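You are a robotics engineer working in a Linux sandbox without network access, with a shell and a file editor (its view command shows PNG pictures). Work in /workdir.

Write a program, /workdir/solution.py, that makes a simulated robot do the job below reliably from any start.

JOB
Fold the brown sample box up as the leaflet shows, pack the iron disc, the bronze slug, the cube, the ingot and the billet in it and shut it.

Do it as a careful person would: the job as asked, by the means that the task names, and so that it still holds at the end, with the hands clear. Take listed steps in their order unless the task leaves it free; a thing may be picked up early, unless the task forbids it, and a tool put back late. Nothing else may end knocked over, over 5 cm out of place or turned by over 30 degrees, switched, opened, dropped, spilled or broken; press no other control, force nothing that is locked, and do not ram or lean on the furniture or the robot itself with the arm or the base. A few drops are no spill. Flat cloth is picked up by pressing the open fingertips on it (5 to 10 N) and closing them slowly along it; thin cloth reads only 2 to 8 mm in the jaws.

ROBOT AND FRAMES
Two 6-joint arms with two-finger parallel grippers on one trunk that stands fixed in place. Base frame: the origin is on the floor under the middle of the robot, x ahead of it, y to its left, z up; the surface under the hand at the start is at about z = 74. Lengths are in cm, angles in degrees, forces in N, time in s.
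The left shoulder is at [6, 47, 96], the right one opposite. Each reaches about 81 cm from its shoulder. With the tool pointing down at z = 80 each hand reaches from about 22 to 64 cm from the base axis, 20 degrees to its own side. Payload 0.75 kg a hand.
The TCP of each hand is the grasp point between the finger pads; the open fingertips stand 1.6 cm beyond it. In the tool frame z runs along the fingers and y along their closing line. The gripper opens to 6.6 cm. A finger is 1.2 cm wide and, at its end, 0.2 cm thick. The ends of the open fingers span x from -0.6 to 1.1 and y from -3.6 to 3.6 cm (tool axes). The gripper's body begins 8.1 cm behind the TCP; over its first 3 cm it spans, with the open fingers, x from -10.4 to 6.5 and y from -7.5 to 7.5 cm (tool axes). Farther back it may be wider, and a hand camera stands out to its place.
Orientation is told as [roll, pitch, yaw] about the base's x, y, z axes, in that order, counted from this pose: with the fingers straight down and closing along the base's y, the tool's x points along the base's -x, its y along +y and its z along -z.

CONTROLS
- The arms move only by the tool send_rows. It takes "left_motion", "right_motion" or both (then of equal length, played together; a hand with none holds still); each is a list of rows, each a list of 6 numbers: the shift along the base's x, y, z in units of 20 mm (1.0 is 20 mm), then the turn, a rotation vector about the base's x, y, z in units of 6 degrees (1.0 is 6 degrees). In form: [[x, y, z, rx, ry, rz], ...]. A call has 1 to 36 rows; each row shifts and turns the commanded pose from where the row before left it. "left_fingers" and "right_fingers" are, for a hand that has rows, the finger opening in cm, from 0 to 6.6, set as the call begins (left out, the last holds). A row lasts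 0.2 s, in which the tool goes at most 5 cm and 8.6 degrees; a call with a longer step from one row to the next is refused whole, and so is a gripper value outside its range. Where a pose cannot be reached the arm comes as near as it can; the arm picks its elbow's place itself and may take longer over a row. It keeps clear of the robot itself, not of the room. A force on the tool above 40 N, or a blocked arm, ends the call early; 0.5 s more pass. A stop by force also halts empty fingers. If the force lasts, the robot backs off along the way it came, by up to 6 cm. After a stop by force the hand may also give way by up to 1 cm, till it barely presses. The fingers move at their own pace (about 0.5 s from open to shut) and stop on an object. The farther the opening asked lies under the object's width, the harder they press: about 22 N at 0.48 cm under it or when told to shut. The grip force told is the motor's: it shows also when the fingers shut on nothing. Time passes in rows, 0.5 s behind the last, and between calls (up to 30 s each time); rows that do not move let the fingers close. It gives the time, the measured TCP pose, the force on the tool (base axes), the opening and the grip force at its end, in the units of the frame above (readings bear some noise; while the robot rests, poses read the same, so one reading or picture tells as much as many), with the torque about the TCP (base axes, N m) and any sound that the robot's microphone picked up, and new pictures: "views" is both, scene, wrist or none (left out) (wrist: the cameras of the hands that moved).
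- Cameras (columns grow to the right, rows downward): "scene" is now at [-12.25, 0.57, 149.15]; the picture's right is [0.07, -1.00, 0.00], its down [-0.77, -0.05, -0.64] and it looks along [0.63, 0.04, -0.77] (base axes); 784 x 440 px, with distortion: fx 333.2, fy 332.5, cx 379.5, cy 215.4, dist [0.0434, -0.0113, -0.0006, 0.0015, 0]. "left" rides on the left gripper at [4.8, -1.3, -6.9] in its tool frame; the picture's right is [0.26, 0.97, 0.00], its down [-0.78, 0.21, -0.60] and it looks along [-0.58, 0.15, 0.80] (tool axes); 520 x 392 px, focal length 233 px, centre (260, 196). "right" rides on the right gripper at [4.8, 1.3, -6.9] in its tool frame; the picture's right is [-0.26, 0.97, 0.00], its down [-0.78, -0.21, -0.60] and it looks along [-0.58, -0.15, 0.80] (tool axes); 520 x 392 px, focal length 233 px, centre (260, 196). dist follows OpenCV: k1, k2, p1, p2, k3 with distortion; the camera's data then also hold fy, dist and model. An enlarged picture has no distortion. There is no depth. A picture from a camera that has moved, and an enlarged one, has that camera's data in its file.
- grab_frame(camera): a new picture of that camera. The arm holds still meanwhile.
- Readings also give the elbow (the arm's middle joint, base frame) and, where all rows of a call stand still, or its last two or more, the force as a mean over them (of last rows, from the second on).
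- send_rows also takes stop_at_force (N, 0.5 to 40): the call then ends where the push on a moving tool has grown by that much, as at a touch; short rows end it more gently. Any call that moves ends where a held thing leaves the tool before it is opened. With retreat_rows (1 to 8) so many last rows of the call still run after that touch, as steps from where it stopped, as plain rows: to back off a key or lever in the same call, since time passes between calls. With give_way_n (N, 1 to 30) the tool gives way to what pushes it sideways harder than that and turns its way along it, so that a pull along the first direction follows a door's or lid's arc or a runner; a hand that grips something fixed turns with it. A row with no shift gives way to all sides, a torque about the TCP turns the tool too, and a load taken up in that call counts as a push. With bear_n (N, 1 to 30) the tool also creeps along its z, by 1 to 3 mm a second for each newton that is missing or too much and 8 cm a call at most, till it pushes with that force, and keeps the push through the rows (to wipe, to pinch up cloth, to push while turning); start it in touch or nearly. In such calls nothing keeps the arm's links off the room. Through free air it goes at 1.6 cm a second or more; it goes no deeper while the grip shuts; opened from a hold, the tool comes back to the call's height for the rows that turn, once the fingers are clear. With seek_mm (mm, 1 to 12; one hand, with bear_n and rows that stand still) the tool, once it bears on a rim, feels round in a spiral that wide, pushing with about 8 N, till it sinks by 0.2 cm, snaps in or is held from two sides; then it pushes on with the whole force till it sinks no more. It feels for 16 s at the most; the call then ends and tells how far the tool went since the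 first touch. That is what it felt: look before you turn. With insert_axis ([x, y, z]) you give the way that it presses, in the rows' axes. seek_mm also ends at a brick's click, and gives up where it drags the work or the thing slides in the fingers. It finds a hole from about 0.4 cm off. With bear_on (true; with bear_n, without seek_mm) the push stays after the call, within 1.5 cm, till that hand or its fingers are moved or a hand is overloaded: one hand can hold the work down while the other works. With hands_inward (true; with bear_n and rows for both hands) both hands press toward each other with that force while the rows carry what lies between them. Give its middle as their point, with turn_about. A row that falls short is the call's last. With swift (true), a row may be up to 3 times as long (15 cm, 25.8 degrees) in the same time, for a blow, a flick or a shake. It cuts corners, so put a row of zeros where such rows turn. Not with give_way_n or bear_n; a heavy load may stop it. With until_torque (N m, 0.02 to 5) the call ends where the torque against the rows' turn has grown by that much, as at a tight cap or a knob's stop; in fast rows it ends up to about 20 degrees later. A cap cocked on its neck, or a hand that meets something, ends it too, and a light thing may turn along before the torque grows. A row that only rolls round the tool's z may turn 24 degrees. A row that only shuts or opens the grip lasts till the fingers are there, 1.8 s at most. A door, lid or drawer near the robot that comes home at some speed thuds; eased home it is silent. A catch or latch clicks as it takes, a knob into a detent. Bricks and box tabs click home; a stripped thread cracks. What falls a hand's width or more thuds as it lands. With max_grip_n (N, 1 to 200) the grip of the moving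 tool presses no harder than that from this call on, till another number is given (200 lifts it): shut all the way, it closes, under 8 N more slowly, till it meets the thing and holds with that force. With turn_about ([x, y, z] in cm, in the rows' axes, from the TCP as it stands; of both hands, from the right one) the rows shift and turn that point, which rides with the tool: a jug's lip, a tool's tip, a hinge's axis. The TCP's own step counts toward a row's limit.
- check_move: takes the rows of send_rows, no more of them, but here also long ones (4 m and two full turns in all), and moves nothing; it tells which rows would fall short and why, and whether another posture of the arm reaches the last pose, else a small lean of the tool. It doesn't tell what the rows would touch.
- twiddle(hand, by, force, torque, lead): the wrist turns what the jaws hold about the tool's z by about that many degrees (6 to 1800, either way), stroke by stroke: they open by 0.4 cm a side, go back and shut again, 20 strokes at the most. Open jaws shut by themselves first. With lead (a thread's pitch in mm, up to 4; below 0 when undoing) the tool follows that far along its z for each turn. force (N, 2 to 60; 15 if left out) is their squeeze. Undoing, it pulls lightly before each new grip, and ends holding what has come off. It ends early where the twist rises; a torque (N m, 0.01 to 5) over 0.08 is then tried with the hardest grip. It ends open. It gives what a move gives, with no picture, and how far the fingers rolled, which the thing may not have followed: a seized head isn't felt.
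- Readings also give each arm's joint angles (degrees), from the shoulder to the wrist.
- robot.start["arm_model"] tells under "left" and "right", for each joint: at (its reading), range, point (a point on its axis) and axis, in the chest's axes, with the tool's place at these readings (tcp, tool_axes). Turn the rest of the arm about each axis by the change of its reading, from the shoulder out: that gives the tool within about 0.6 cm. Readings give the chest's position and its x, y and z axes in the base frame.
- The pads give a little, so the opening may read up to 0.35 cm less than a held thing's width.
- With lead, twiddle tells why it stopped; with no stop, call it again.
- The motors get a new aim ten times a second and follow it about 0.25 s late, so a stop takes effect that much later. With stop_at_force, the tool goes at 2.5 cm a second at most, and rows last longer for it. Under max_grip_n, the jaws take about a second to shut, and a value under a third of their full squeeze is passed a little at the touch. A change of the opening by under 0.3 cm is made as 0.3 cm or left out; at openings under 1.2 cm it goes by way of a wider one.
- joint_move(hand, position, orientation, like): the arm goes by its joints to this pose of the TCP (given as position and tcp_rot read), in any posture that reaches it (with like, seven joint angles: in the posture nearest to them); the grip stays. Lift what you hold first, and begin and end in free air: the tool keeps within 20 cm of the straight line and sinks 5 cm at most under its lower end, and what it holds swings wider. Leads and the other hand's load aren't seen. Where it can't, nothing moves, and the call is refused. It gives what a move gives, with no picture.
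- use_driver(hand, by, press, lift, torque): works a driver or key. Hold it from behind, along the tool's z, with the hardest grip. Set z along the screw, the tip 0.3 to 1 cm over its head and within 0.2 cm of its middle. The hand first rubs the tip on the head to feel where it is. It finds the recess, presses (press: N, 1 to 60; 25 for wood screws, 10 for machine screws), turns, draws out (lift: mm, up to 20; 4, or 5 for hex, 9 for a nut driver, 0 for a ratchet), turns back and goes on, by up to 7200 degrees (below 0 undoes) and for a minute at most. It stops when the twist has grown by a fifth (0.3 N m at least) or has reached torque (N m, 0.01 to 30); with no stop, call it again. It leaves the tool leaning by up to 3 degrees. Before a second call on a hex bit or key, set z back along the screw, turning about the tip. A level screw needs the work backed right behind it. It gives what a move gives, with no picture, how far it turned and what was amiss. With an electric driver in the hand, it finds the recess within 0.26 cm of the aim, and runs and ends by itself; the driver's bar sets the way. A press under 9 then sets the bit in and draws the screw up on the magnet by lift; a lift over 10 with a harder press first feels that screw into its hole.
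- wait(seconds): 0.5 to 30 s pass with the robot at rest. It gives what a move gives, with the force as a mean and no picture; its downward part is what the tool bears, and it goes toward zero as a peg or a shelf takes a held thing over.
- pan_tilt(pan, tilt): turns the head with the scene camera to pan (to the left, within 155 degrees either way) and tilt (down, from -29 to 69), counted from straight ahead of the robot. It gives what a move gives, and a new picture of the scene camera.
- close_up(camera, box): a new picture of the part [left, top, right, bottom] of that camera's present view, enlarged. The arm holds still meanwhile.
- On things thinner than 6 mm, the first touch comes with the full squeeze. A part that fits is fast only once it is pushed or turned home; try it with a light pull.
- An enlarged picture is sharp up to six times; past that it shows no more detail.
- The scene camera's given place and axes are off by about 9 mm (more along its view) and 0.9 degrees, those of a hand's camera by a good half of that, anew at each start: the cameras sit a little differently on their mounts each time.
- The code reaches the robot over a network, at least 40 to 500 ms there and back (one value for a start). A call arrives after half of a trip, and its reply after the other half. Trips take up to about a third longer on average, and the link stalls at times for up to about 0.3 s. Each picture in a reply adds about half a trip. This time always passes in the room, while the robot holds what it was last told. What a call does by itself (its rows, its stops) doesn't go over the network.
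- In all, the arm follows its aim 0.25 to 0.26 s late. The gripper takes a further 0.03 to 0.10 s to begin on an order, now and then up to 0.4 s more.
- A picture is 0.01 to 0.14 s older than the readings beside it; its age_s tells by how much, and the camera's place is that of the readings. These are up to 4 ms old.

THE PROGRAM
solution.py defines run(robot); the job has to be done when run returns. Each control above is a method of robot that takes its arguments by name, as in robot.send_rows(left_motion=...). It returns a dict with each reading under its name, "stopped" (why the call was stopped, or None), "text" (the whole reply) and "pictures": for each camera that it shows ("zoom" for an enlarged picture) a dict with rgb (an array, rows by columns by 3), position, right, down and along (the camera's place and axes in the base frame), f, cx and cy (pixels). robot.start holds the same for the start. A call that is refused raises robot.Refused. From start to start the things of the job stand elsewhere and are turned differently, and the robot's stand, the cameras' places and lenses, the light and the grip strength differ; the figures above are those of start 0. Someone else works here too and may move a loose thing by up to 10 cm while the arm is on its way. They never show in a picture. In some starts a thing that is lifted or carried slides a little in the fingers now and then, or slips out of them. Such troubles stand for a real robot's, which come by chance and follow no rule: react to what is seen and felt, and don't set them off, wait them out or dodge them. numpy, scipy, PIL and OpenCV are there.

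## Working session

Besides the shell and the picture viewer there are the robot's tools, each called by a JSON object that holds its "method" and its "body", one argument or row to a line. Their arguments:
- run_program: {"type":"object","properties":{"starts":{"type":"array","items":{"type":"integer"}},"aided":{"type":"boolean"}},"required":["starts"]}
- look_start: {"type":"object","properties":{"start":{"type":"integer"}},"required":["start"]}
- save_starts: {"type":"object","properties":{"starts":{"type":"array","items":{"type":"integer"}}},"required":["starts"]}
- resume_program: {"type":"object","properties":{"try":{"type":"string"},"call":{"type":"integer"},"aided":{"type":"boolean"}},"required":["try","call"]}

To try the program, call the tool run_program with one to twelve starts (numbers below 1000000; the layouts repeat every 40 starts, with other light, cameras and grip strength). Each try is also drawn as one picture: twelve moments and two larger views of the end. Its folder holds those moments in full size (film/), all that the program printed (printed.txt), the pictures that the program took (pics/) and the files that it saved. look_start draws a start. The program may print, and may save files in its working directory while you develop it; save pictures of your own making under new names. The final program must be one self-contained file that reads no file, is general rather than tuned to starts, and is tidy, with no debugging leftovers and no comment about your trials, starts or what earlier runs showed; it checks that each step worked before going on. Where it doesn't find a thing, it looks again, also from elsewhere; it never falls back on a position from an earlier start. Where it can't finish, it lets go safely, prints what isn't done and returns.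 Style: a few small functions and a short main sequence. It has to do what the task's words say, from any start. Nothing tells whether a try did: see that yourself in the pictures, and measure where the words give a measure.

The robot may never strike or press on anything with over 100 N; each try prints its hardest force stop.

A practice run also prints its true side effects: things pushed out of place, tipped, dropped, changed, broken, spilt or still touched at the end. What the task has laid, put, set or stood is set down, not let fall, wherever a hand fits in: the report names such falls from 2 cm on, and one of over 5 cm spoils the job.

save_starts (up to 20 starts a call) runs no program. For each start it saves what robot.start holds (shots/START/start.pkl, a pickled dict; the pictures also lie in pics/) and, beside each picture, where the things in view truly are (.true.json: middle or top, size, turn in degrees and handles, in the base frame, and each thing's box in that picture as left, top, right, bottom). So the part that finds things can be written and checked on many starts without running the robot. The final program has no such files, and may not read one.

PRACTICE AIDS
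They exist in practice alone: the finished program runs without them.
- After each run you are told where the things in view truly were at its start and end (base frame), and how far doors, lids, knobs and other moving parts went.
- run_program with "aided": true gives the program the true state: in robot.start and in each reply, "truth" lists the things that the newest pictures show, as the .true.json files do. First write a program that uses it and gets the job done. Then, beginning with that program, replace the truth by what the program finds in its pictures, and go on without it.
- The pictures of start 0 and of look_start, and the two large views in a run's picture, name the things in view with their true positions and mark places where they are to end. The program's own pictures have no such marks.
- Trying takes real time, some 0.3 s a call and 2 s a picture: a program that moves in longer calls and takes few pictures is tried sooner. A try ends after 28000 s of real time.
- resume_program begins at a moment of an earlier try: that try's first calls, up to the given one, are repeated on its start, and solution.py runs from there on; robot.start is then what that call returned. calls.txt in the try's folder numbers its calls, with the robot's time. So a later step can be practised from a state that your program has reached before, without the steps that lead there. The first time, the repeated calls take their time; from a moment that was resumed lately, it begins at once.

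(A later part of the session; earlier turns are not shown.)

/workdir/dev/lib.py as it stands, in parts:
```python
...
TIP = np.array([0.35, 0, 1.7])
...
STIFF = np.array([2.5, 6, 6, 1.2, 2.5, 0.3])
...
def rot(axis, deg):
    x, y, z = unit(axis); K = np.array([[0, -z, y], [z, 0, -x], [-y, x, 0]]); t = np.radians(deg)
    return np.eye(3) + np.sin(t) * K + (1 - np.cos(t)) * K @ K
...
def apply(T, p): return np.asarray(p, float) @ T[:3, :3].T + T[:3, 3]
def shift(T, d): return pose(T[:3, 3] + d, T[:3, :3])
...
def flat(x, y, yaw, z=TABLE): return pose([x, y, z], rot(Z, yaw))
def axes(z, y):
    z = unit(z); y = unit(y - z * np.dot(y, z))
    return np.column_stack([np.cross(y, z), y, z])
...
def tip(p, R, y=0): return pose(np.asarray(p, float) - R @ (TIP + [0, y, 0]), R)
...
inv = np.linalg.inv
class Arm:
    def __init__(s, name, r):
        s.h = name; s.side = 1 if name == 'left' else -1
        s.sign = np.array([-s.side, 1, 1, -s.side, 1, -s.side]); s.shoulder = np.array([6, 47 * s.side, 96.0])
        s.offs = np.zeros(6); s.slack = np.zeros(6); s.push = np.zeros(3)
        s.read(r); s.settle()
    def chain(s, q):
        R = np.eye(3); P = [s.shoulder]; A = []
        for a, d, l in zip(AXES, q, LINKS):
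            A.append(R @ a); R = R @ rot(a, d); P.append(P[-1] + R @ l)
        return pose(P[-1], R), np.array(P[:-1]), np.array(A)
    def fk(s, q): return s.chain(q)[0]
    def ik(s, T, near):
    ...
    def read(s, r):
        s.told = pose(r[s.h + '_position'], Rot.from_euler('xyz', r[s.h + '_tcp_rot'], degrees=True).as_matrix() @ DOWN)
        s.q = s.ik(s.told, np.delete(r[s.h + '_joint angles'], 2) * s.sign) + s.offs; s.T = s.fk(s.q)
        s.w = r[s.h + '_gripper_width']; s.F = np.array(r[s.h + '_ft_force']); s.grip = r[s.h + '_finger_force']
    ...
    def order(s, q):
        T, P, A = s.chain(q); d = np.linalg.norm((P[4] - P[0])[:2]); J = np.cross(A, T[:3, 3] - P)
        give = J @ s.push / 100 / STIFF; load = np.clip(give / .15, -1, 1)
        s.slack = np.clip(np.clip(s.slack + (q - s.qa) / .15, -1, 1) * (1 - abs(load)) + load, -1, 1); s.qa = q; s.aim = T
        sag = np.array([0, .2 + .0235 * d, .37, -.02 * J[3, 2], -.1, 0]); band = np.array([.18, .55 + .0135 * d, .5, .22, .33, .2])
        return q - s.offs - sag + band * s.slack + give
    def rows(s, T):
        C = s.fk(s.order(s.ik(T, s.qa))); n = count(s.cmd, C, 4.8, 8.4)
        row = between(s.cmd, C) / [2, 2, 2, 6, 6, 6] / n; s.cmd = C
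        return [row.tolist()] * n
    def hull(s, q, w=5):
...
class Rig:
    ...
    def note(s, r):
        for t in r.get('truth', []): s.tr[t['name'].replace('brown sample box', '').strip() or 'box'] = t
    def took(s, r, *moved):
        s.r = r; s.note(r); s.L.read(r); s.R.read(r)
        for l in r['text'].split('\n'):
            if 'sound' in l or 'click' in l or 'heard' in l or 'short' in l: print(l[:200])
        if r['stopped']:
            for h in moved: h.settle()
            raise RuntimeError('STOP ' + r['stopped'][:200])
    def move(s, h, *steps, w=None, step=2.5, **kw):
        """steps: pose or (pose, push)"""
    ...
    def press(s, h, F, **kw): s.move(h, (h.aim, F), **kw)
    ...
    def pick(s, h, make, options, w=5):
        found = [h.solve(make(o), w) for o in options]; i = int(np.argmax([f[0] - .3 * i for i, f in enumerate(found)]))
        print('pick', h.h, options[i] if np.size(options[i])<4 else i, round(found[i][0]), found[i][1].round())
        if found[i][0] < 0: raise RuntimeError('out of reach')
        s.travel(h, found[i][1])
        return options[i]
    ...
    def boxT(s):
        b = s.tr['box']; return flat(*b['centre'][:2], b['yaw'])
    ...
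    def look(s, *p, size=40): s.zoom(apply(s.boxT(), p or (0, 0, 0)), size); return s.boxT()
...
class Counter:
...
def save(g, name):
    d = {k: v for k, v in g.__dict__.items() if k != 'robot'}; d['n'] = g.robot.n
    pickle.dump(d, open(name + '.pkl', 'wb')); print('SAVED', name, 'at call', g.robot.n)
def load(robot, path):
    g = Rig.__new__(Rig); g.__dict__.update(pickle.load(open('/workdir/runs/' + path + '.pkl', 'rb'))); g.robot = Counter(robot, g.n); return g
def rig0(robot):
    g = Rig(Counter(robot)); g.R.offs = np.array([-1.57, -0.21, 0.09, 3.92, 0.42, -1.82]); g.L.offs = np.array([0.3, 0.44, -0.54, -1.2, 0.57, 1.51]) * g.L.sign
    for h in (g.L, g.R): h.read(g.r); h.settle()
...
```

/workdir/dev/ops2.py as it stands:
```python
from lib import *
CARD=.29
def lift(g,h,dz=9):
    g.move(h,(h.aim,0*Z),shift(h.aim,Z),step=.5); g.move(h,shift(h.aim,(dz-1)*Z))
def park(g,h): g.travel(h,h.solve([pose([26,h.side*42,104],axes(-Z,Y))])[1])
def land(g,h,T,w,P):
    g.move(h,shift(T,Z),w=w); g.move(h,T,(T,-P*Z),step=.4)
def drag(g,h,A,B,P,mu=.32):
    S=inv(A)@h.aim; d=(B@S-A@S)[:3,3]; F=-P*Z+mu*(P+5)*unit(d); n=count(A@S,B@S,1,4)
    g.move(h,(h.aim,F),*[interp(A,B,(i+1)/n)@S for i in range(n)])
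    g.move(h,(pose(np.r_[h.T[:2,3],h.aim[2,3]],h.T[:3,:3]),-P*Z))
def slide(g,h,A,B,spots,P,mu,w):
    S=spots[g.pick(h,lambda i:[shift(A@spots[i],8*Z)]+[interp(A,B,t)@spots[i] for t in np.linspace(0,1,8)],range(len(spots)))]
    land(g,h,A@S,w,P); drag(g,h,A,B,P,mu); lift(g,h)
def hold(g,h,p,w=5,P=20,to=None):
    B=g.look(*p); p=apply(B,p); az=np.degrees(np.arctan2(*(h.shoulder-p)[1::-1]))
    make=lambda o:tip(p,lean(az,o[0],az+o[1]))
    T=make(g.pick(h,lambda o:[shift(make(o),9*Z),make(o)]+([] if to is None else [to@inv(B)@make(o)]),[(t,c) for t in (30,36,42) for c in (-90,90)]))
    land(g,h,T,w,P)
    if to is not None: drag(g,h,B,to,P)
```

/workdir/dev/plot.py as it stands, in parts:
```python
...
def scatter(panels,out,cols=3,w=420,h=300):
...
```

{"method": "resume_program", "body": {
  "try": "035_start0",
  "call": 34,
  "aided": true
}}

```text
start 0: the program ran to its end; ended at 72 s after 17 calls; force stops 0; side effects: samples tray was pushed out of place; sample box is still touched; picture: runs/036_start0/film.png
truly, at the start (base frame, cm): brown sample box middle [40.3, -19.9, 74.1], turned -179.0 degrees; iron disc middle [47.8, 10.4, 75.9], turned -101.0 degrees; brown sample box inside top [40.3, -20.1, 74.3], turned -179.0 degrees; bronze slug middle [43.4, 18.3, 75.9], turned -94.0 degrees; cube middle [39.4, 10.2, 76.0], turned -87.0 degrees; ingot middle [35.0, 18.1, 75.9], turned -80.0 degrees; billet middle [31.0, 10.0, 75.9], turned -73.0 degrees; round robin board middle [39.2, 14.2, 74.5], turned -89.0 degrees; brown sample box inner wall middle [40.1, -4.4, 74.1], turned to 0.0 degrees (shut 90.0, open 0.0); brown sample box right side middle [28.9, -20.1, 74.1], turned to 0.0 degrees (shut 90.0, open 0.0);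 brown sample box right front ear middle [28.7, -9.4, 74.1], turned to -0.0 degrees (shut 90.0, open 0.0); brown sample box wall top middle [40.1, -6.9, 74.1], turned to -0.0 degrees (shut 90.0, open 0.0); brown sample box front wall middle [40.1, -9.5, 74.1], turned to -0.0 degrees (shut 90.0, open 0.0); brown sample box right back ear middle [29.0, -30.5, 74.1], turned to 0.0 degrees (shut 90.0, open 0.0); brown sample box back wall middle [40.4, -30.4, 74.1], turned to -0.0 degrees (shut 90.0, open 0.0); brown sample box left side middle [51.7, -19.8, 74.1], turned to 0.0 degrees (shut 90.0, open 0.0)
truly, at the end (base frame, cm): brown sample box middle [37.4, -11.9, 74.1], turned 180.0 degrees; iron disc middle [49.9, 23.7, 75.9], turned -97.0 degrees; brown sample box inside top [37.4, -12.1, 74.3], turned 180.0 degrees; bronze slug middle [45.0, 31.3, 75.9], turned -90.0 degrees; cube middle [41.6, 22.9, 76.0], turned -82.0 degrees; ingot middle [36.5, 31.4, 75.9], turned -76.0 degrees; billet middle [33.2, 22.1, 75.9], turned -68.0 degrees; brown sample box left side middle [48.8, -11.9, 74.2], turned to 0.1 degrees (shut 90.0, open 0.0); brown sample box front wall middle [37.5, -1.5, 74.2], turned to 0.1 degrees (shut 90.0, open 0.0); brown sample box right side middle [26.0, -11.9, 74.2], turned to 0.1 degrees (shut 90.0, open 0.0); brown sample box left back ear middle [48.8, -22.3, 74.2], turned to 0.1 degrees (shut 90.0, open 0.0); brown sample box wall top middle [37.5, 1.1, 74.2], turned to 0.0 degrees (shut 90.0, open 0.0); brown sample box right front ear middle [26.1, -1.2, 74.2], turned to 0.0 degrees (shut 90.0, open 0.0); brown sample box left front ear middle [48.9, -1.3, 74.2], turned to 0.0 degrees (shut 90.0, open 0.0); brown sample box inner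 wall middle [37.5, 3.7, 74.2], turned to 0.0 degrees (shut 90.0, open 0.0); brown sample box back wall middle [37.4, -22.3, 74.1], turned to 0.0 degrees (shut 90.0, open 0.0)
truly, parts that move: brown sample box inner wall turns from 90 (shut) to 0 (open) degrees: 0 at the start, 0 to 0 on the way, 0 at the end; brown sample box right side turns from 90 (shut) to 0 (open) degrees: 0 at the start, 0 to 0.1 on the way, 0.1 at the end; brown sample box right front ear turns from 90 (shut) to 0 (open) degrees: -0 at the start, -0 to -0 on the way, 0 at the end; brown sample box wall top turns from 90 (shut) to 0 (open) degrees: -0 at the start, -0 to -0 on the way, 0 at the end; brown sample box front wall turns from 90 (shut) to 0 (open) degrees: -0 at the start, -0 to 0.1 on the way, 0.1 at the end; brown sample box right back ear turns from 90 (shut) to 0 (open) degrees: 0 at the start, 0 to 0.1 on the way, 0.1 at the end; brown sample box back wall turns from 90 (shut) to 0 (open) degrees: -0 at the start, -0 to -0 on the way, 0 at the end; brown sample box left side turns from 90 (shut) to 0 (open) degrees: 0 at the start, 0 to 11.7 on the way, 0.1 at the end
pick right 0 13 [ 37.  50.  51.   3.  83. 126.]
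-- 5 0 8 0.4
4.2 0.05 3 tip [4.42 0.01] [16.  8.  2.] -179.0 0.0 [-0.2   0.28 -0.48 -0.05  0.16 -0.2 ]
4.2 0.05 8 tip [4.5  0.02] [19.  7.  7.] -179.0 -0.0 [-0.17  0.06 -0.04 -0.08 -0.28  0.05]
4.2 1.0 8 tip [4.46 0.53] [15.  3. -5.] -180.0 6.6 [-0.19  0.49 -0.05 -0.01  0.16  0.16]
4.2 1.5 8 tip [4.45 0.93] [11.  0. -5.] 180.0 11.7 [-0.13  0.59 -0.04 -0.11  0.39  0.33]
4.0 2 8 tip [3.15 1.45] [ 7.  5. -2.] 180.0 0.1 [ 1.14  0.82 -0.57  0.79  1.45  0.2 ]
3.6 2.7 8 tip [2.71 2.32] [ 7.  7. -2.] 180.0 0.1 [1.03 0.24 0.24 0.8  1.09 0.08]
```

```bash
cd /workdir && cat > solution.py <<'E'
import sys; sys.path.insert(0,'/workdir/dev')
from ops2 import *
def side(g,s,tilt,lx,F,n):
    h=g.R; B=g.look(); name='right side' if s>0 else 'left side'; out=s*B[:3,0]
    def P(k,u,z,t=tilt): return tip(apply(B,(s*(9.15+u),1,z)),rot(X,lx)@rot(np.cross(Z,out),t)@axes(-Z,k*out),k*3.3)
    k=g.pick(h,lambda k:[P(k,5.3,9),P(k,5,0),P(k,3,3)],[1,-1],6.6)
    g.move(h,P(k,5.3,1.5),w=6.6); print('--',tilt,lx,F,n)
    def show(t): g.look(); p=apply(inv(g.boxT())@h.T,TIP+[0,k*3.3,0]); print(t,'tip',np.array([s*p[0]-9.15,p[2]]),h.F.round(),g.tr['box']['yaw'],g.tr[name]['now'])
    g.move(h,P(k,5.3,.05),step=.4);g.move(h,(P(k,4.3,.05),-3*out),(P(k,4.3,.05),-F*out),step=.2);show('in')
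    c=lambda a:np.array([np.cos(np.radians(a)),np.sin(np.radians(a))])
    g.move(h,*[(P(k,*(4.3*c(a)+[0,.3])),-F*(out*c(a)[0]+Z*c(a)[1])+2*Z) for a in np.linspace(0,45,n+1)[1:]]);show('top')
    g.move(h,(P(k,5.8,4),0*Z),P(k,5.5,9),step=1);show('free')
def run(robot):
    g=load(robot,'035_start0/h'); R=g.R; L=g.L
    side(g,-1,5,0,8,3)
    drag(g,L,g.look(),flat(43,-11,180),20)
    side(g,1,5,8,8,5)
    save(g,'a')
E
```

```text
(no output)
```

{"method": "resume_program", "body": {
  "try": "035_start0",
  "call": 34,
  "aided": true
}}

```text
start 0: the program crashed; ended at 71 s after 14 calls; force stops 0; side effects: samples tray was pushed out of place; sample box is still touched; picture: runs/037_start0/film.png
truly, at the start (base frame, cm): brown sample box middle [40.3, -19.9, 74.1], turned -179.0 degrees; iron disc middle [47.8, 10.4, 75.9], turned -101.0 degrees; brown sample box inside top [40.3, -20.1, 74.3], turned -179.0 degrees; bronze slug middle [43.4, 18.3, 75.9], turned -94.0 degrees; cube middle [39.4, 10.2, 76.0], turned -87.0 degrees; ingot middle [35.0, 18.1, 75.9], turned -80.0 degrees; billet middle [31.0, 10.0, 75.9], turned -73.0 degrees; round robin board middle [39.2, 14.2, 74.5], turned -89.0 degrees; brown sample box inner wall middle [40.1, -4.4, 74.1], turned to 0.0 degrees (shut 90.0, open 0.0); brown sample box right side middle [28.9, -20.1, 74.1], turned to 0.0 degrees (shut 90.0, open 0.0); brown sample box right front ear middle [28.7, -9.4, 74.1], turned to -0.0 degrees (shut 90.0, open 0.0); brown sample box wall top middle [40.1, -6.9, 74.1], turned to -0.0 degrees (shut 90.0, open 0.0); brown sample box front wall middle [40.1, -9.5, 74.1], turned to -0.0 degrees (shut 90.0, open 0.0); brown sample box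 right back ear middle [29.0, -30.5, 74.1], turned to 0.0 degrees (shut 90.0, open 0.0); brown sample box back wall middle [40.4, -30.4, 74.1], turned to -0.0 degrees (shut 90.0, open 0.0); brown sample box left side middle [51.7, -19.8, 74.1], turned to 0.0 degrees (shut 90.0, open 0.0)
truly, at the end (base frame, cm): brown sample box middle [43.0, -11.1, 74.1], turned 178.0 degrees; brown sample box inside top [43.0, -11.2, 74.3], turned 178.0 degrees; cube middle [41.6, 22.9, 76.0], turned -82.0 degrees; ingot middle [36.5, 31.4, 75.9], turned -76.0 degrees; billet middle [33.2, 22.1, 75.9], turned -68.0 degrees; brown sample box front wall middle [43.4, -0.7, 74.2], turned to 0.0 degrees (shut 90.0, open 0.0); brown sample box wall top middle [43.6, 1.9, 74.2], turned to 0.0 degrees (shut 90.0, open 0.0); brown sample box right side middle [31.6, -10.6, 74.2], turned to 0.1 degrees (shut 90.0, open 0.0); brown sample box right front ear middle [32.1, 0.1, 74.2], turned to 0.0 degrees (shut 90.0, open 0.0); brown sample box inner wall middle [43.7, 4.5, 74.2], turned to 0.0 degrees (shut 90.0, open 0.0); brown sample box left side middle [54.4, -11.6, 74.2], turned to 0.1 degrees (shut 90.0, open 0.0); brown sample box left back ear middle [53.9, -21.9, 74.2], turned to 0.1 degrees (shut 90.0, open 0.0); brown sample box back wall middle [42.5, -21.5, 74.2], turned to 0.0 degrees (shut 90.0, open 0.0); brown sample box left front ear middle [54.8, -0.9, 74.2], turned to 0.0 degrees (shut 90.0, open 0.0); brown sample box right back ear middle [31.2, -20.9, 74.2], turned to 0.1 degrees (shut 90.0, open 0.0); brown sample box left lid wing middle [52.5, -32.1, 74.2], turned to 0.1 degrees (shut 90.0, open 0.0)
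truly, parts that move: brown sample box inner wall turns from 90 (shut) to 0 (open) degrees: 0 at the start, 0 to 0 on the way, 0 at the end; brown sample box right side turns from 90 (shut) to 0 (open) degrees: 0 at the start, 0 to 0.1 on the way, 0.1 at the end; brown sample box right front ear turns from 90 (shut) to 0 (open) degrees: -0 at the start, -0 to -0 on the way, 0 at the end; brown sample box wall top turns from 90 (shut) to 0 (open) degrees: -0 at the start, -0 to -0 on the way, 0 at the end; brown sample box front wall turns from 90 (shut) to 0 (open) degrees: -0 at the start, -0 to 0.1 on the way, 0 at the end; brown sample box right back ear turns from 90 (shut) to 0 (open) degrees: 0 at the start, 0 to 0.1 on the way, 0.1 at the end; brown sample box back wall turns from 90 (shut) to 0 (open) degrees: -0 at the start, -0 to -0 on the way, 0 at the end; brown sample box left side turns from 90 (shut) to 0 (open) degrees: 0 at the start, 0 to 7.5 on the way, 0.1 at the end
pick right 1 13 [ 37.  50.  51.   3.  83. 126.]
-- 5 0 8 3
in tip [4.44 0.02] [15.  4.  7.] -179.0 0.0
top tip [4.44 0.64] [19.  4. -4.] 177.0 7.5
free tip [6.88 8.88] [-0. -1. -3.] 177.0 -0.0
pick right 1 -7 [ 54.  20. 105.   1.  45. -34.]
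Traceback (most recent call last):
  File "solution.py", line 17, in run
    side(g,1,5,8,8,5)
    ~~~~^^^^^^^^^^^^^
  File "solution.py", line 6, in side
    k=g.pick(h,lambda k:[P(k,5.3,9),P(k,5,0),P(k,3,3)],[1,-1],6.6)
  File "/workdir/dev/lib.py", line 137, in pick
    if found[i][0] < 0: raise RuntimeError('out of reach')
                        ^^^^^^^^^^^^^^^^^^^^^^^^^^^^^^^^^^
RuntimeError: out of reach
```

```bash
cd /workdir && python3 - <<'E'
s=open('dev/lib.py').read()
s=s.replace("""        s.r = r; s.note(r); s.L.read(r); s.R.read(r)
""","""        s.r = r; s.note(r); s.L.read(r); s.R.read(r)
        for h in moved:
            T,P,A=h.chain(h.q); tau=np.cross(A,T[:3,3]-P)@h.F/100+A@r[h.h+'_torque']
            open('joints.txt','a').write(' '.join(f'{v:.3f}' for v in np.r_[h.side,h.q,h.ik(h.cmd,h.q)+h.offs-h.q,-tau,h.slack,np.linalg.norm(h.push)])+'\\n')
""")
open('dev/lib.py','w').write(s)
E
cat > solution.py <<'E'
import sys; sys.path.insert(0,'/workdir/dev')
from ops2 import *
def run(robot):
    g=load(robot,'035_start0/placed'); R=g.R; L=g.L; rng=np.random.default_rng(0)
    for p in ([42,-22,84],[32,-25,84]):
        T=tip(p,axes(-Z,Y)); g.pick(R,lambda o:[T],[0]); q0=R.qa.copy()
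        for i in range(20): g.move(R,R.fk(q0+rng.normal(size=6)*[2,2,2,3,3,5]),step=.8)
    T=tip([40,-18,74.29],axes(-Z,Y)); g.pick(R,lambda o:[shift(T,9*Z)],[0]);land(g,R,T,5,3)
    for P in (6,10,15,20,25,15,8,3,0): g.press(R,-P*Z)
    for P,d in ((12,X),(12,-X),(12,Y),(12,-Y)):
        for i in range(3): g.move(R,(shift(R.aim,d),-P*Z+d*4),step=.3)
    lift(g,R)
E
```

```text
(no output)
```

{"method": "resume_program", "body": {
  "try": "035_start0",
  "call": 27,
  "aided": true
}}

```text
start 0: the program ran to its end; ended at 147 s after 68 calls; force stops 0; side effects: samples tray was pushed out of place; picture: runs/038_start0/film.png
truly, at the start (base frame, cm): brown sample box middle [40.3, -19.9, 74.1], turned -179.0 degrees; iron disc middle [47.8, 10.4, 75.9], turned -101.0 degrees; brown sample box inside top [40.3, -20.1, 74.3], turned -179.0 degrees; bronze slug middle [43.4, 18.3, 75.9], turned -94.0 degrees; cube middle [39.4, 10.2, 76.0], turned -87.0 degrees; ingot middle [35.0, 18.1, 75.9], turned -80.0 degrees; billet middle [31.0, 10.0, 75.9], turned -73.0 degrees; round robin board middle [39.2, 14.2, 74.5], turned -89.0 degrees; brown sample box inner wall middle [40.1, -4.4, 74.1], turned to 0.0 degrees (shut 90.0, open 0.0); brown sample box right side middle [28.9, -20.1, 74.1], turned to 0.0 degrees (shut 90.0, open 0.0); brown sample box right front ear middle [28.7, -9.4, 74.1], turned to -0.0 degrees (shut 90.0, open 0.0); brown sample box wall top middle [40.1, -6.9, 74.1], turned to -0.0 degrees (shut 90.0, open 0.0); brown sample box front wall middle [40.1, -9.5, 74.1], turned to -0.0 degrees (shut 90.0, open 0.0); brown sample box right back ear middle [29.0, -30.5, 74.1], turned to 0.0 degrees (shut 90.0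, open 0.0); brown sample box back wall middle [40.4, -30.4, 74.1], turned to -0.0 degrees (shut 90.0, open 0.0); brown sample box left side middle [51.7, -19.8, 74.1], turned to 0.0 degrees (shut 90.0, open 0.0)
truly, at the end (base frame, cm): brown sample box middle [39.8, -11.3, 74.2], turned 180.0 degrees; iron disc middle [49.9, 23.7, 75.9], turned -97.0 degrees; brown sample box inside top [39.8, -11.5, 74.3], turned 180.0 degrees; bronze slug middle [45.0, 31.3, 75.9], turned -90.0 degrees; cube middle [41.6, 22.9, 76.0], turned -82.0 degrees; ingot middle [36.5, 31.4, 75.9], turned -76.0 degrees; billet middle [33.2, 22.1, 75.9], turned -68.0 degrees; brown sample box back wall middle [39.8, -21.8, 74.2], turned to 0.0 degrees (shut 90.0, open 0.0); brown sample box left back ear middle [51.2, -21.7, 74.2], turned to 0.1 degrees (shut 90.0, open 0.0); brown sample box right back ear middle [28.4, -21.6, 74.2], turned to 0.0 degrees (shut 90.0, open 0.0); brown sample box left side middle [51.3, -11.4, 74.2], turned to 0.0 degrees (shut 90.0, open 0.0); brown sample box lid middle [39.8, -31.7, 74.1], turned to -0.0 degrees (shut 90.0, open 0.0); brown sample box right side middle [28.4, -11.3, 74.2], turned to 0.1 degrees (shut 90.0, open 0.0); brown sample box left lid wing middle [50.2, -32.0, 74.2], turned to 0.0 degrees (shut 90.0, open 0.0); brown sample box front wall middle [39.9, -0.9, 74.2], turned to 0.1 degrees (shut 90.0, open 0.0); brown sample box right lid wing middle [29.3, -31.9, 74.2], turned to 0.1 degrees (shut 90.0, open 0.0)
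truly, parts that move: brown sample box inner wall turns from 90 (shut) to 0 (open) degrees: 0 at the start, 0 to 0 on the way, 0 at the end; brown sample box right side turns from 90 (shut) to 0 (open) degrees: 0 at the start, 0 to 0.1 on the way, 0.1 at the end; brown sample box right front ear turns from 90 (shut) to 0 (open) degrees: -0 at the start, -0 to -0 on the way, 0 at the end; brown sample box wall top turns from 90 (shut) to 0 (open) degrees: -0 at the start, -0 to -0 on the way, -0 at the end; brown sample box front wall turns from 90 (shut) to 0 (open) degrees: -0 at the start, -0 to 0.1 on the way, 0.1 at the end; brown sample box right back ear turns from 90 (shut) to 0 (open) degrees: 0 at the start, 0 to 0 on the way, 0 at the end; brown sample box back wall turns from 90 (shut) to 0 (open) degrees: -0 at the start, -0 to -0 on the way, 0 at the end; brown sample box left side turns from 90 (shut) to 0 (open) degrees: 0 at the start, 0 to 0 on the way, 0 at the end
pick right 0 20 [35. 25. 95.  0. 60. 35.]
pick right 0 20 [ 40.  10. 119.   0.  51.  40.]
pick right 0 20 [40. 27. 93.  0. 60. 40.]
```

```bash
cd /workdir && cat dev/plot.py | head -30; ls runs/038_start0
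```

```text
import numpy as np,cv2
def scatter(panels,out,cols=3,w=420,h=300):
    rows=(len(panels)+cols-1)//cols; im=np.full((rows*h,cols*w,3),255,np.uint8)
    C=[(200,0,0),(0,0,220),(0,150,0),(0,140,255),(150,0,150),(90,90,90)]
    for k,(title,sets) in enumerate(panels):
        ox,oy=(k%cols)*w,(k//cols)*h
        X=np.concatenate([s[0] for s in sets]);Y=np.concatenate([s[1] for s in sets])
        x0,x1,y0,y1=X.min(),X.max()+1e-9,Y.min(),Y.max()+1e-9
        f=lambda x,y:(int(ox+40+(x-x0)/(x1-x0)*(w-50)),int(oy+h-20-(y-y0)/(y1-y0)*(h-45)))
        if y0<0<y1: cv2.line(im,f(x0,0),f(x1,0),(200,200,200))
        if x0<0<x1: cv2.line(im,f(0,y0),f(0,y1),(200,200,200))
        for s,c in zip(sets,C):
            for x,y in zip(*s): cv2.circle(im,f(x,y),2,c,-1)
        for t,p in((title,(ox+60,oy+14)),('%.2f'%y1,(ox,oy+28)),('%.2f'%y0,(ox,oy+h-22)),('%.1f'%x0,(ox+30,oy+h-4)),('%.1f'%x1,(ox+w-45,oy+h-4))):
            cv2.putText(im,t,p,0,0.42,(0,0,0),1,cv2.LINE_AA)
    cv2.imwrite(out,im)
calls.txt
film
film.png
joints.txt
printed.txt
solution.py
```

```bash
cd /workdir && python3 -c "
import sys; sys.path.insert(0,'dev')
from plot import *
D=np.loadtxt('runs/038_start0/joints.txt'); a=D[:21];b=D[21:42]; c=D[42:]
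scatter([(f'j{j+1} tau vs err',[(d[:,7+j],d[:,13+j]) for d in (a,b,c)]) for j in range(6)],'pics/a.png')
"
```

```text
(no output)
```

View /workdir/pics/a.png

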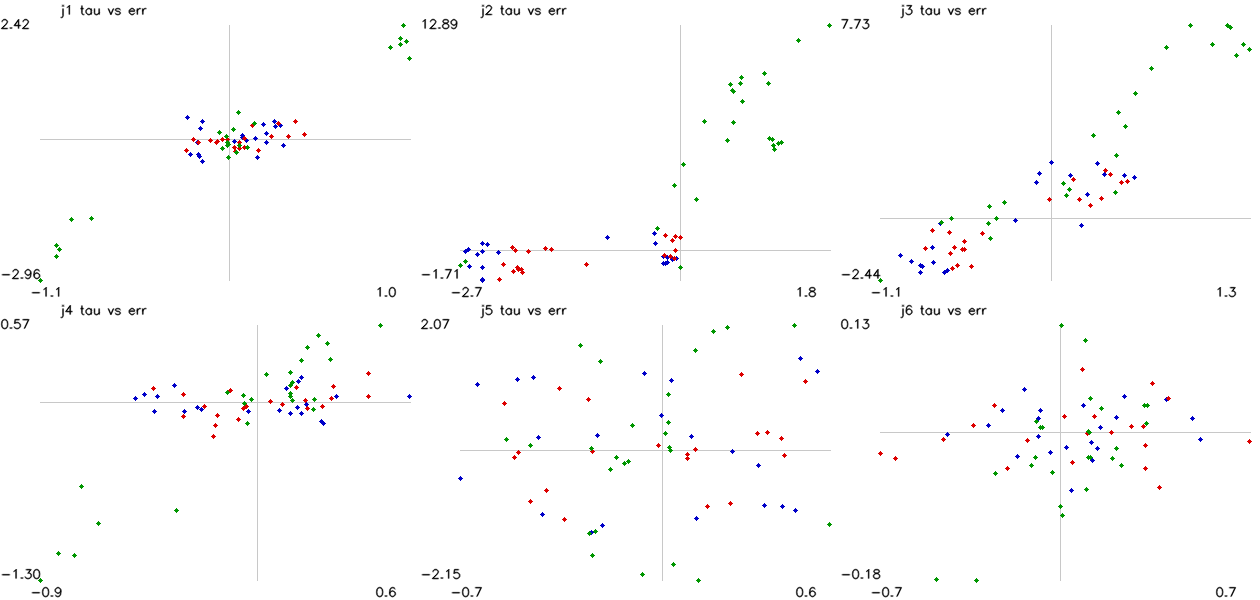

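```bash
cd /workdir && python3 - <<'E'
s=open('dev/lib.py').read()
a=s.index("        give = J @ s.push"); b=s.index("    def rows(s, T)")
s=s[:a]+"""        sag = np.array([0, .2 + .0235 * d, .37, -.02 * J[3, 2], -.1, 0]); band = np.array([.18, .55 + .0135 * d, .5, .22, .33, .2])
        give = J @ s.push / 100 / STIFF
        s.slack = np.clip(s.slack + (q - s.qa + give - s.give) / .15, -1, 1); s.qa = q; s.aim = T; s.give = give
        strain = give + .45 * band * s.slack
        return q - s.offs - sag + strain + .55 * band * np.clip(strain / .08, -1, 1)
"""+s[b:]
s=s.replace("s.slack = np.zeros(6);","s.slack = np.zeros(6); s.give = np.zeros(6);")
s=s.replace("g.robot = Counter(robot, g.n); return g","g.robot = Counter(robot, g.n)\n    for h in (g.L,g.R): h.__dict__.setdefault('give',np.zeros(6))\n    return g")
a=s.index("        for h in moved:\n            T,P,A"); b=s.index("        for l in r['text']")
s=s[:a]+s[b:]
open('dev/lib.py','w').write(s)
E
cat > solution.py <<'E'
import sys; sys.path.insert(0,'/workdir/dev')
from ops2 import *
def side(g,s,tilt,lx,F,n,y=1):
    h=g.R; B=g.look(); name='right side' if s>0 else 'left side'; out=s*B[:3,0]
    def P(k,u,z,t=tilt): return tip(apply(B,(s*(9.15+u),y,z)),rot(X,lx)@rot(np.cross(Z,out),t)@axes(-Z,k*out),k*3.3)
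    k=g.pick(h,lambda k:[P(k,5.3,9),P(k,5,0),P(k,3,3)],[1,-1],6.6)
    g.move(h,P(k,5.3,1.5),w=6.6); print('--',tilt,lx,F,n)
    def show(t): g.look(); p=apply(inv(g.boxT())@h.T,TIP+[0,k*3.3,0]); print(t,'tip',np.array([s*p[0]-9.15,p[2]]),h.F.round(),g.tr['box']['yaw'],g.tr[name]['now'])
    g.move(h,P(k,5.3,.05),step=.4);g.move(h,(P(k,4.3,.05),-3*out),(P(k,4.3,.05),-F*out),step=.2);show('in')
    c=lambda a:np.array([np.cos(np.radians(a)),np.sin(np.radians(a))])
    g.move(h,*[(P(k,*(4.3*c(a)+[0,.1])),-F*out*c(a)[0]) for a in np.linspace(0,45,n+1)[1:]]);show('top')
    g.move(h,(P(k,5.8,4),0*Z),P(k,5.5,9),step=1);show('free')
def run(robot):
    g=load(robot,'035_start0/h'); R=g.R; L=g.L
    side(g,-1,5,0,6,3)
    drag(g,L,g.look(),flat(43,-11,180),20)
    side(g,1,5,15,6,5,3)
    save(g,'a')
E
```

```text
(no output)
```

{"method": "resume_program", "body": {
  "try": "035_start0",
  "call": 34,
  "aided": true
}}

```text
start 0: the program ran to its end; ended at 85 s after 25 calls; force stops 0; side effects: samples tray was pushed out of place; sample box is still touched; picture: runs/039_start0/film.png
truly, at the start (base frame, cm): brown sample box middle [40.3, -19.9, 74.1], turned -179.0 degrees; iron disc middle [47.8, 10.4, 75.9], turned -101.0 degrees; brown sample box inside top [40.3, -20.1, 74.3], turned -179.0 degrees; bronze slug middle [43.4, 18.3, 75.9], turned -94.0 degrees; cube middle [39.4, 10.2, 76.0], turned -87.0 degrees; ingot middle [35.0, 18.1, 75.9], turned -80.0 degrees; billet middle [31.0, 10.0, 75.9], turned -73.0 degrees; round robin board middle [39.2, 14.2, 74.5], turned -89.0 degrees; brown sample box inner wall middle [40.1, -4.4, 74.1], turned to 0.0 degrees (shut 90.0, open 0.0); brown sample box right side middle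 [28.9, -20.1, 74.1], turned to 0.0 degrees (shut 90.0, open 0.0); brown sample box right front ear middle [28.7, -9.4, 74.1], turned to -0.0 degrees (shut 90.0, open 0.0); brown sample box wall top middle [40.1, -6.9, 74.1], turned to -0.0 degrees (shut 90.0, open 0.0); brown sample box front wall middle [40.1, -9.5, 74.1], turned to -0.0 degrees (shut 90.0, open 0.0); brown sample box right back ear middle [29.0, -30.5, 74.1], turned to 0.0 degrees (shut 90.0, open 0.0); brown sample box back wall middle [40.4, -30.4, 74.1], turned to -0.0 degrees (shut 90.0, open 0.0); brown sample box left side middle [51.7, -19.8, 74.1], turned to 0.0 degrees (shut 90.0, open 0.0)
truly, at the end (base frame, cm): brown sample box middle [42.8, -10.9, 74.1], turned -180.0 degrees; brown sample box inside top [42.8, -11.0, 74.3], turned -180.0 degrees; cube middle [41.6, 22.9, 76.0], turned -82.0 degrees; ingot middle [36.5, 31.4, 75.9], turned -76.0 degrees; billet middle [33.2, 22.1, 75.9], turned -68.0 degrees; brown sample box front wall middle [42.8, -0.4, 74.2], turned to 0.0 degrees (shut 90.0, open 0.0); brown sample box right side middle [31.4, -10.9, 74.2], turned to 0.3 degrees (shut 90.0, open 0.0); brown sample box wall top middle [42.8, 2.2, 74.2], turned to -0.0 degrees (shut 90.0, open 0.0); brown sample box right front ear middle [31.4, -0.2, 74.2], turned to 0.0 degrees (shut 90.0, open 0.0); brown sample box inner wall middle [42.8, 4.7, 74.2], turned to -0.0 degrees (shut 90.0, open 0.0); brown sample box right back ear middle [31.4, -21.2, 74.2], turned to 0.1 degrees (shut 90.0, open 0.0); brown sample box back wall middle [42.8, -21.3, 74.2], turned to 0.0 degrees (shut 90.0, open 0.0); brown sample box left side middle [54.2, -10.8, 74.2], turned to 0.1 degrees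 (shut 90.0, open 0.0); brown sample box left front ear middle [54.2, -0.2, 74.2], turned to 0.0 degrees (shut 90.0, open 0.0); brown sample box right lid wing middle [32.4, -31.5, 74.2], turned to 0.1 degrees (shut 90.0, open 0.0); brown sample box left back ear middle [54.2, -21.2, 74.2], turned to 0.1 degrees (shut 90.0, open 0.0)
truly, parts that move: brown sample box inner wall turns from 90 (shut) to 0 (open) degrees: 0 at the start, 0 to 0 on the way, -0 at the end; brown sample box right side turns from 90 (shut) to 0 (open) degrees: 0 at the start, 0 to 0.3 on the way, 0.3 at the end; brown sample box right front ear turns from 90 (shut) to 0 (open) degrees: -0 at the start, -0 to -0 on the way, 0 at the end; brown sample box wall top turns from 90 (shut) to 0 (open) degrees: -0 at the start, -0 to -0 on the way, -0 at the end; brown sample box front wall turns from 90 (shut) to 0 (open) degrees: -0 at the start, -0 to 0.1 on the way, 0 at the end; brown sample box right back ear turns from 90 (shut) to 0 (open) degrees: 0 at the start, 0 to 0.1 on the way, 0.1 at the end; brown sample box back wall turns from 90 (shut) to 0 (open) degrees: -0 at the start, -0 to -0 on the way, 0 at the end; brown sample box left side turns from 90 (shut) to 0 (open) degrees: 0 at the start, 0 to 1.6 on the way, 0.1 at the end
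pick right 1 13 [ 37.  50.  51.   3.  83. 126.]
-- 5 0 6 3
in tip [4.48 0.13] [13.  4. -4.] -180.0 1.6
top tip [2.55 2.82] [ 7.  5. -2.] 180.0 0.1
free tip [5.77 8.87] [-2. -1. -2.] 180.0 0.1
pick right -1 4 [ 49.  14. 116.  10.  35. 133.]
-- 5 15 6 5
in tip [4.44 0.2 ] [-14.  -4.  11.] 179.0 0.0
top tip [2.54 3.2 ] [-1. -2. -3.] -180.0 0.3
free tip [5.63 8.97] [-2. -1. -3.] -180.0 0.3
SAVED a at call 59
```

```bash
cd /workdir && cat > solution.py <<'E'
import sys; sys.path.insert(0,'/workdir/dev')
from ops2 import *
def side(g,s,tilt,lx,F,n,y=1):
    h=g.R; B=g.look(); name='right side' if s>0 else 'left side'; out=s*B[:3,0]
    def P(k,u,z,t=tilt): return tip(apply(B,(s*(9.15+u),y,z)),rot(X,lx)@rot(np.cross(Z,out),t)@axes(-Z,k*out),k*3.3)
    k=g.pick(h,lambda k:[P(k,5.3,9),P(k,5,0),P(k,3,3)],[1,-1],6.6)
    g.move(h,P(k,5.3,1.5),w=6.6); print('--',tilt,lx,F,n)
    def show(t): g.look(); p=apply(inv(g.boxT())@h.T,TIP+[0,k*3.3,0]); print(t,'tip',np.array([s*p[0]-9.15,p[2]]),h.F.round(),g.tr['box']['centre'],g.tr['box']['yaw'],g.tr[name]['now'])
    g.move(h,P(k,5.3,.0),step=.4);g.move(h,(P(k,4.3,0),-6*out-2*Z),(P(k,4.3,0),-F*out-2*Z),step=.2);show('in')
    c=lambda a:np.array([np.cos(np.radians(a)),np.sin(np.radians(a))])
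    for a0 in (0,15,30):
        g.move(h,*[(P(k,*(4.3*c(a)+[0,.1])),-F*(out*c(a)[0]+Z*c(a)[1])*c(a)[0]) for a in np.linspace(a0,a0+15,n+1)[1:]]);show(a0+15)
    g.move(h,(P(k,5.8,4),0*Z),P(k,5.5,9),step=1);show('free')
def run(robot):
    g=load(robot,'035_start0/h'); R=g.R; L=g.L;g.press(L,-26*Z)
    side(g,-1,6,0,13,4,-1)
    drag(g,L,g.look(),flat(43,-11,180),20);g.press(L,-26*Z)
    side(g,1,6,15,13,4,3)
    save(g,'a')
E
```

```text
(no output)
```

{"method": "resume_program", "body": {
  "try": "035_start0",
  "call": 34,
  "aided": true
}}

```text
start 0: the program ran to its end; ended at 97 s after 35 calls; force stops 0; side effects: samples tray was pushed out of place; sample box is still touched; picture: runs/040_start0/film.png
truly, at the start (base frame, cm): brown sample box middle [40.3, -19.9, 74.1], turned -179.0 degrees; iron disc middle [47.8, 10.4, 75.9], turned -101.0 degrees; brown sample box inside top [40.3, -20.1, 74.3], turned -179.0 degrees; bronze slug middle [43.4, 18.3, 75.9], turned -94.0 degrees; cube middle [39.4, 10.2, 76.0], turned -87.0 degrees; ingot middle [35.0, 18.1, 75.9], turned -80.0 degrees; billet middle [31.0, 10.0, 75.9], turned -73.0 degrees; round robin board middle [39.2, 14.2, 74.5], turned -89.0 degrees; brown sample box inner wall middle [40.1, -4.4, 74.1], turned to 0.0 degrees (shut 90.0, open 0.0); brown sample box right side middle [28.9, -20.1, 74.1], turned to 0.0 degrees (shut 90.0, open 0.0); brown sample box right front ear middle [28.7, -9.4, 74.1], turned to -0.0 degrees (shut 90.0, open 0.0); brown sample box wall top middle [40.1, -6.9, 74.1], turned to -0.0 degrees (shut 90.0, open 0.0); brown sample box front wall middle [40.1, -9.5, 74.1], turned to -0.0 degrees (shut 90.0, open 0.0); brown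 sample box right back ear middle [29.0, -30.5, 74.1], turned to 0.0 degrees (shut 90.0, open 0.0); brown sample box back wall middle [40.4, -30.4, 74.1], turned to -0.0 degrees (shut 90.0, open 0.0); brown sample box left side middle [51.7, -19.8, 74.1], turned to 0.0 degrees (shut 90.0, open 0.0)
truly, at the end (base frame, cm): brown sample box middle [43.3, -10.8, 74.1], turned -179.0 degrees; brown sample box inside top [43.3, -11.0, 74.3], turned -179.0 degrees; cube middle [41.6, 22.9, 76.0], turned -82.0 degrees; ingot middle [36.5, 31.4, 75.9], turned -76.0 degrees; billet middle [33.2, 22.1, 75.9], turned -68.0 degrees; brown sample box front wall middle [43.2, -0.4, 74.2], turned to 0.1 degrees (shut 90.0, open 0.0); brown sample box wall top middle [43.1, 2.2, 74.2], turned to -0.0 degrees (shut 90.0, open 0.0); brown sample box right side middle [31.9, -11.0, 74.2], turned to 0.1 degrees (shut 90.0, open 0.0); brown sample box right front ear middle [31.8, -0.3, 74.2], turned to 0.1 degrees (shut 90.0, open 0.0); brown sample box inner wall middle [43.1, 4.8, 74.2], turned to -0.0 degrees (shut 90.0, open 0.0); brown sample box right back ear middle [32.1, -21.4, 74.2], turned to 0.1 degrees (shut 90.0, open 0.0); brown sample box left side middle [54.7, -10.6, 74.2], turned to 0.1 degrees (shut 90.0, open 0.0); brown sample box back wall middle [43.5, -21.2, 74.1], turned to 0.0 degrees (shut 90.0, open 0.0); brown sample box left front ear middle [54.6, 0.1, 74.2], turned to 0.0 degrees (shut 90.0, open 0.0); brown sample box right lid wing middle [33.3, -31.6, 74.2], turned to 0.1 degrees (shut 90.0, open 0.0); brown sample box left back ear middle [54.9, -21.0, 74.2], turned to 0.1 degrees (shut 90.0, open 0.0)
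truly, parts that move: brown sample box inner wall turns from 90 (shut) to 0 (open) degrees: 0 at the start, 0 to 0 on the way, -0 at the end; brown sample box right side turns from 90 (shut) to 0 (open) degrees: 0 at the start, 0 to 0.1 on the way, 0.1 at the end; brown sample box right front ear turns from 90 (shut) to 0 (open) degrees: -0 at the start, -0 to 0.1 on the way, 0.1 at the end; brown sample box wall top turns from 90 (shut) to 0 (open) degrees: -0 at the start, -0 to -0 on the way, -0 at the end; brown sample box front wall turns from 90 (shut) to 0 (open) degrees: -0 at the start, -0 to 0.1 on the way, 0.1 at the end; brown sample box right back ear turns from 90 (shut) to 0 (open) degrees: 0 at the start, 0 to 0.1 on the way, 0.1 at the end; brown sample box back wall turns from 90 (shut) to 0 (open) degrees: -0 at the start, -0 to -0 on the way, 0 at the end; brown sample box left side turns from 90 (shut) to 0 (open) degrees: 0 at the start, 0 to 15.6 on the way, 0.1 at the end
pick right 1 9 [ 39.  55.  41.   4.  88. 127.]
-- 6 0 13 4
in tip [4.41 0.02] [24.  9.  6.] [37.7, -11.8, 74.1] -180.0 0.0
15 tip [4.45 0.57] [22.  6. -3.] [37.3, -11.9, 74.1] 180.0 6.8
30 tip [4.44 0.55] [22.  7. -4.] [36.8, -12.0, 74.1] 179.0 6.8
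45 tip [4.37 1.28] [21.  8. -3.] [36.4, -12.2, 74.1] 177.0 15.6
free tip [6.76 8.79] [-2. -1. -4.] [36.4, -12.2, 74.1] 177.0 0.0
pick right -1 3 [  50.   14.  116. -172.  -34.  -43.]
-- 6 15 13 4
in tip [4.4  0.23] [-11.  -0.  -0.] [43.3, -10.8, 74.1] -179.0 0.1
15 tip [3.3 1.4] [-1. -2. -3.] [43.3, -10.8, 74.1] -179.0 0.1
30 tip [3.25 2.14] [-1. -0. -3.] [43.3, -10.8, 74.1] -179.0 0.1
45 tip [3.08 2.88] [-1. -1. -4.] [43.3, -10.8, 74.1] -179.0 0.1
free tip [6.17 9.02] [-0. -0. -4.] [43.3, -10.8, 74.1] -179.0 0.1
SAVED a at call 69
```

```bash
cd /workdir
cat >> dev/ops2.py <<'E'
FOLDS={'right side':((9.15,0),(1,0),4.48),'left side':((-9.15,0),(-1,0),4.48),'right lid wing':((8.8,21.5),(1,0),3.55),'left lid wing':((-8.8,21.5),(-1,0),3.55),'lid flap':((0,27.9),(0,1),3.6),'inner wall':((0,-13.34),(0,-1),4.21)}
E
cat > solution.py <<'E'
import sys; sys.path.insert(0,'/workdir/dev')
from ops2 import *
def pinch(g,h,name,bias,P=22,G=10,top=35):
    c,o,r=FOLDS[name]; B=g.look(*c,0); out=B[:3,:3]@[*o,0]; H=apply(B,(*c,0)); side=np.cross(out,Z)
    def at(k,u,z,roll,y): return tip(H+u*out+z*Z,rot(side,roll+bias)@axes(-Z,k*out),k*y)
    def show(t):
        g.look(*c,0); Hn=apply(g.boxT(),(*c,0)); p=[apply(h.T,TIP+[0,j*k*h.w/2,0])-Hn for j in (-1,1)]
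        print(t,'in/out',np.array([[a@out,a[2]] for a in p]).ravel(),'w',h.w,h.grip,h.F.round(),g.tr[name]['now'])
    k=g.pick(h,lambda k:[at(k,r+.6,9,-5,3.3),at(k,r,0,-5,3.3),at(k,-2,.3,top,-2.7)],[1,-1],6.6)
    g.move(h,at(k,r+.7,1,-6,3.3),w=6.6,max_grip_n=G);g.move(h,at(k,r+.7,0,-6,3.3),(at(k,r+.7,0,-6,3.3),-2*Z),step=.4)
    g.move(h,(at(k,r-.4,0,-6,3.3),-2*Z-3*out),step=.3);show('touch');u=(apply(h.T,TIP+[0,k*3.3,0])-H)@out
    g.move(h,(at(k,u,0,-5,3.3),-P*Z))
    w=6.6
    for roll in np.arange(-4.4,0,.7):
        w-=.32; g.move(h,at(k,u,0,roll,max(w,h.w-.32)/2),w=w); show(round(roll,1))
        if h.w-w>.3: break
    u-=h.w; w=h.w; d=w-r
    for a in np.linspace(0,top,4)[1:]:
        s=np.radians(a); w=np.sqrt(r*r-(d*np.sin(s))**2)+d*np.cos(s)
        g.move(h,at(k,u,CARD,a-2,-w/2),w=w-.6,step=.5); show(round(a))
    g.move(h,(h.aim,0*Z),w=6.6);lift(g,h);show('free')
def run(robot):
    g=load(robot,'035_start0/placed'); R=g.R; L=g.L
    pinch(g,R,'lid flap',0)
    pinch(g,R,'left lid wing',0)
    pinch(g,R,'left side',0)
E
```

```text
(no output)
```

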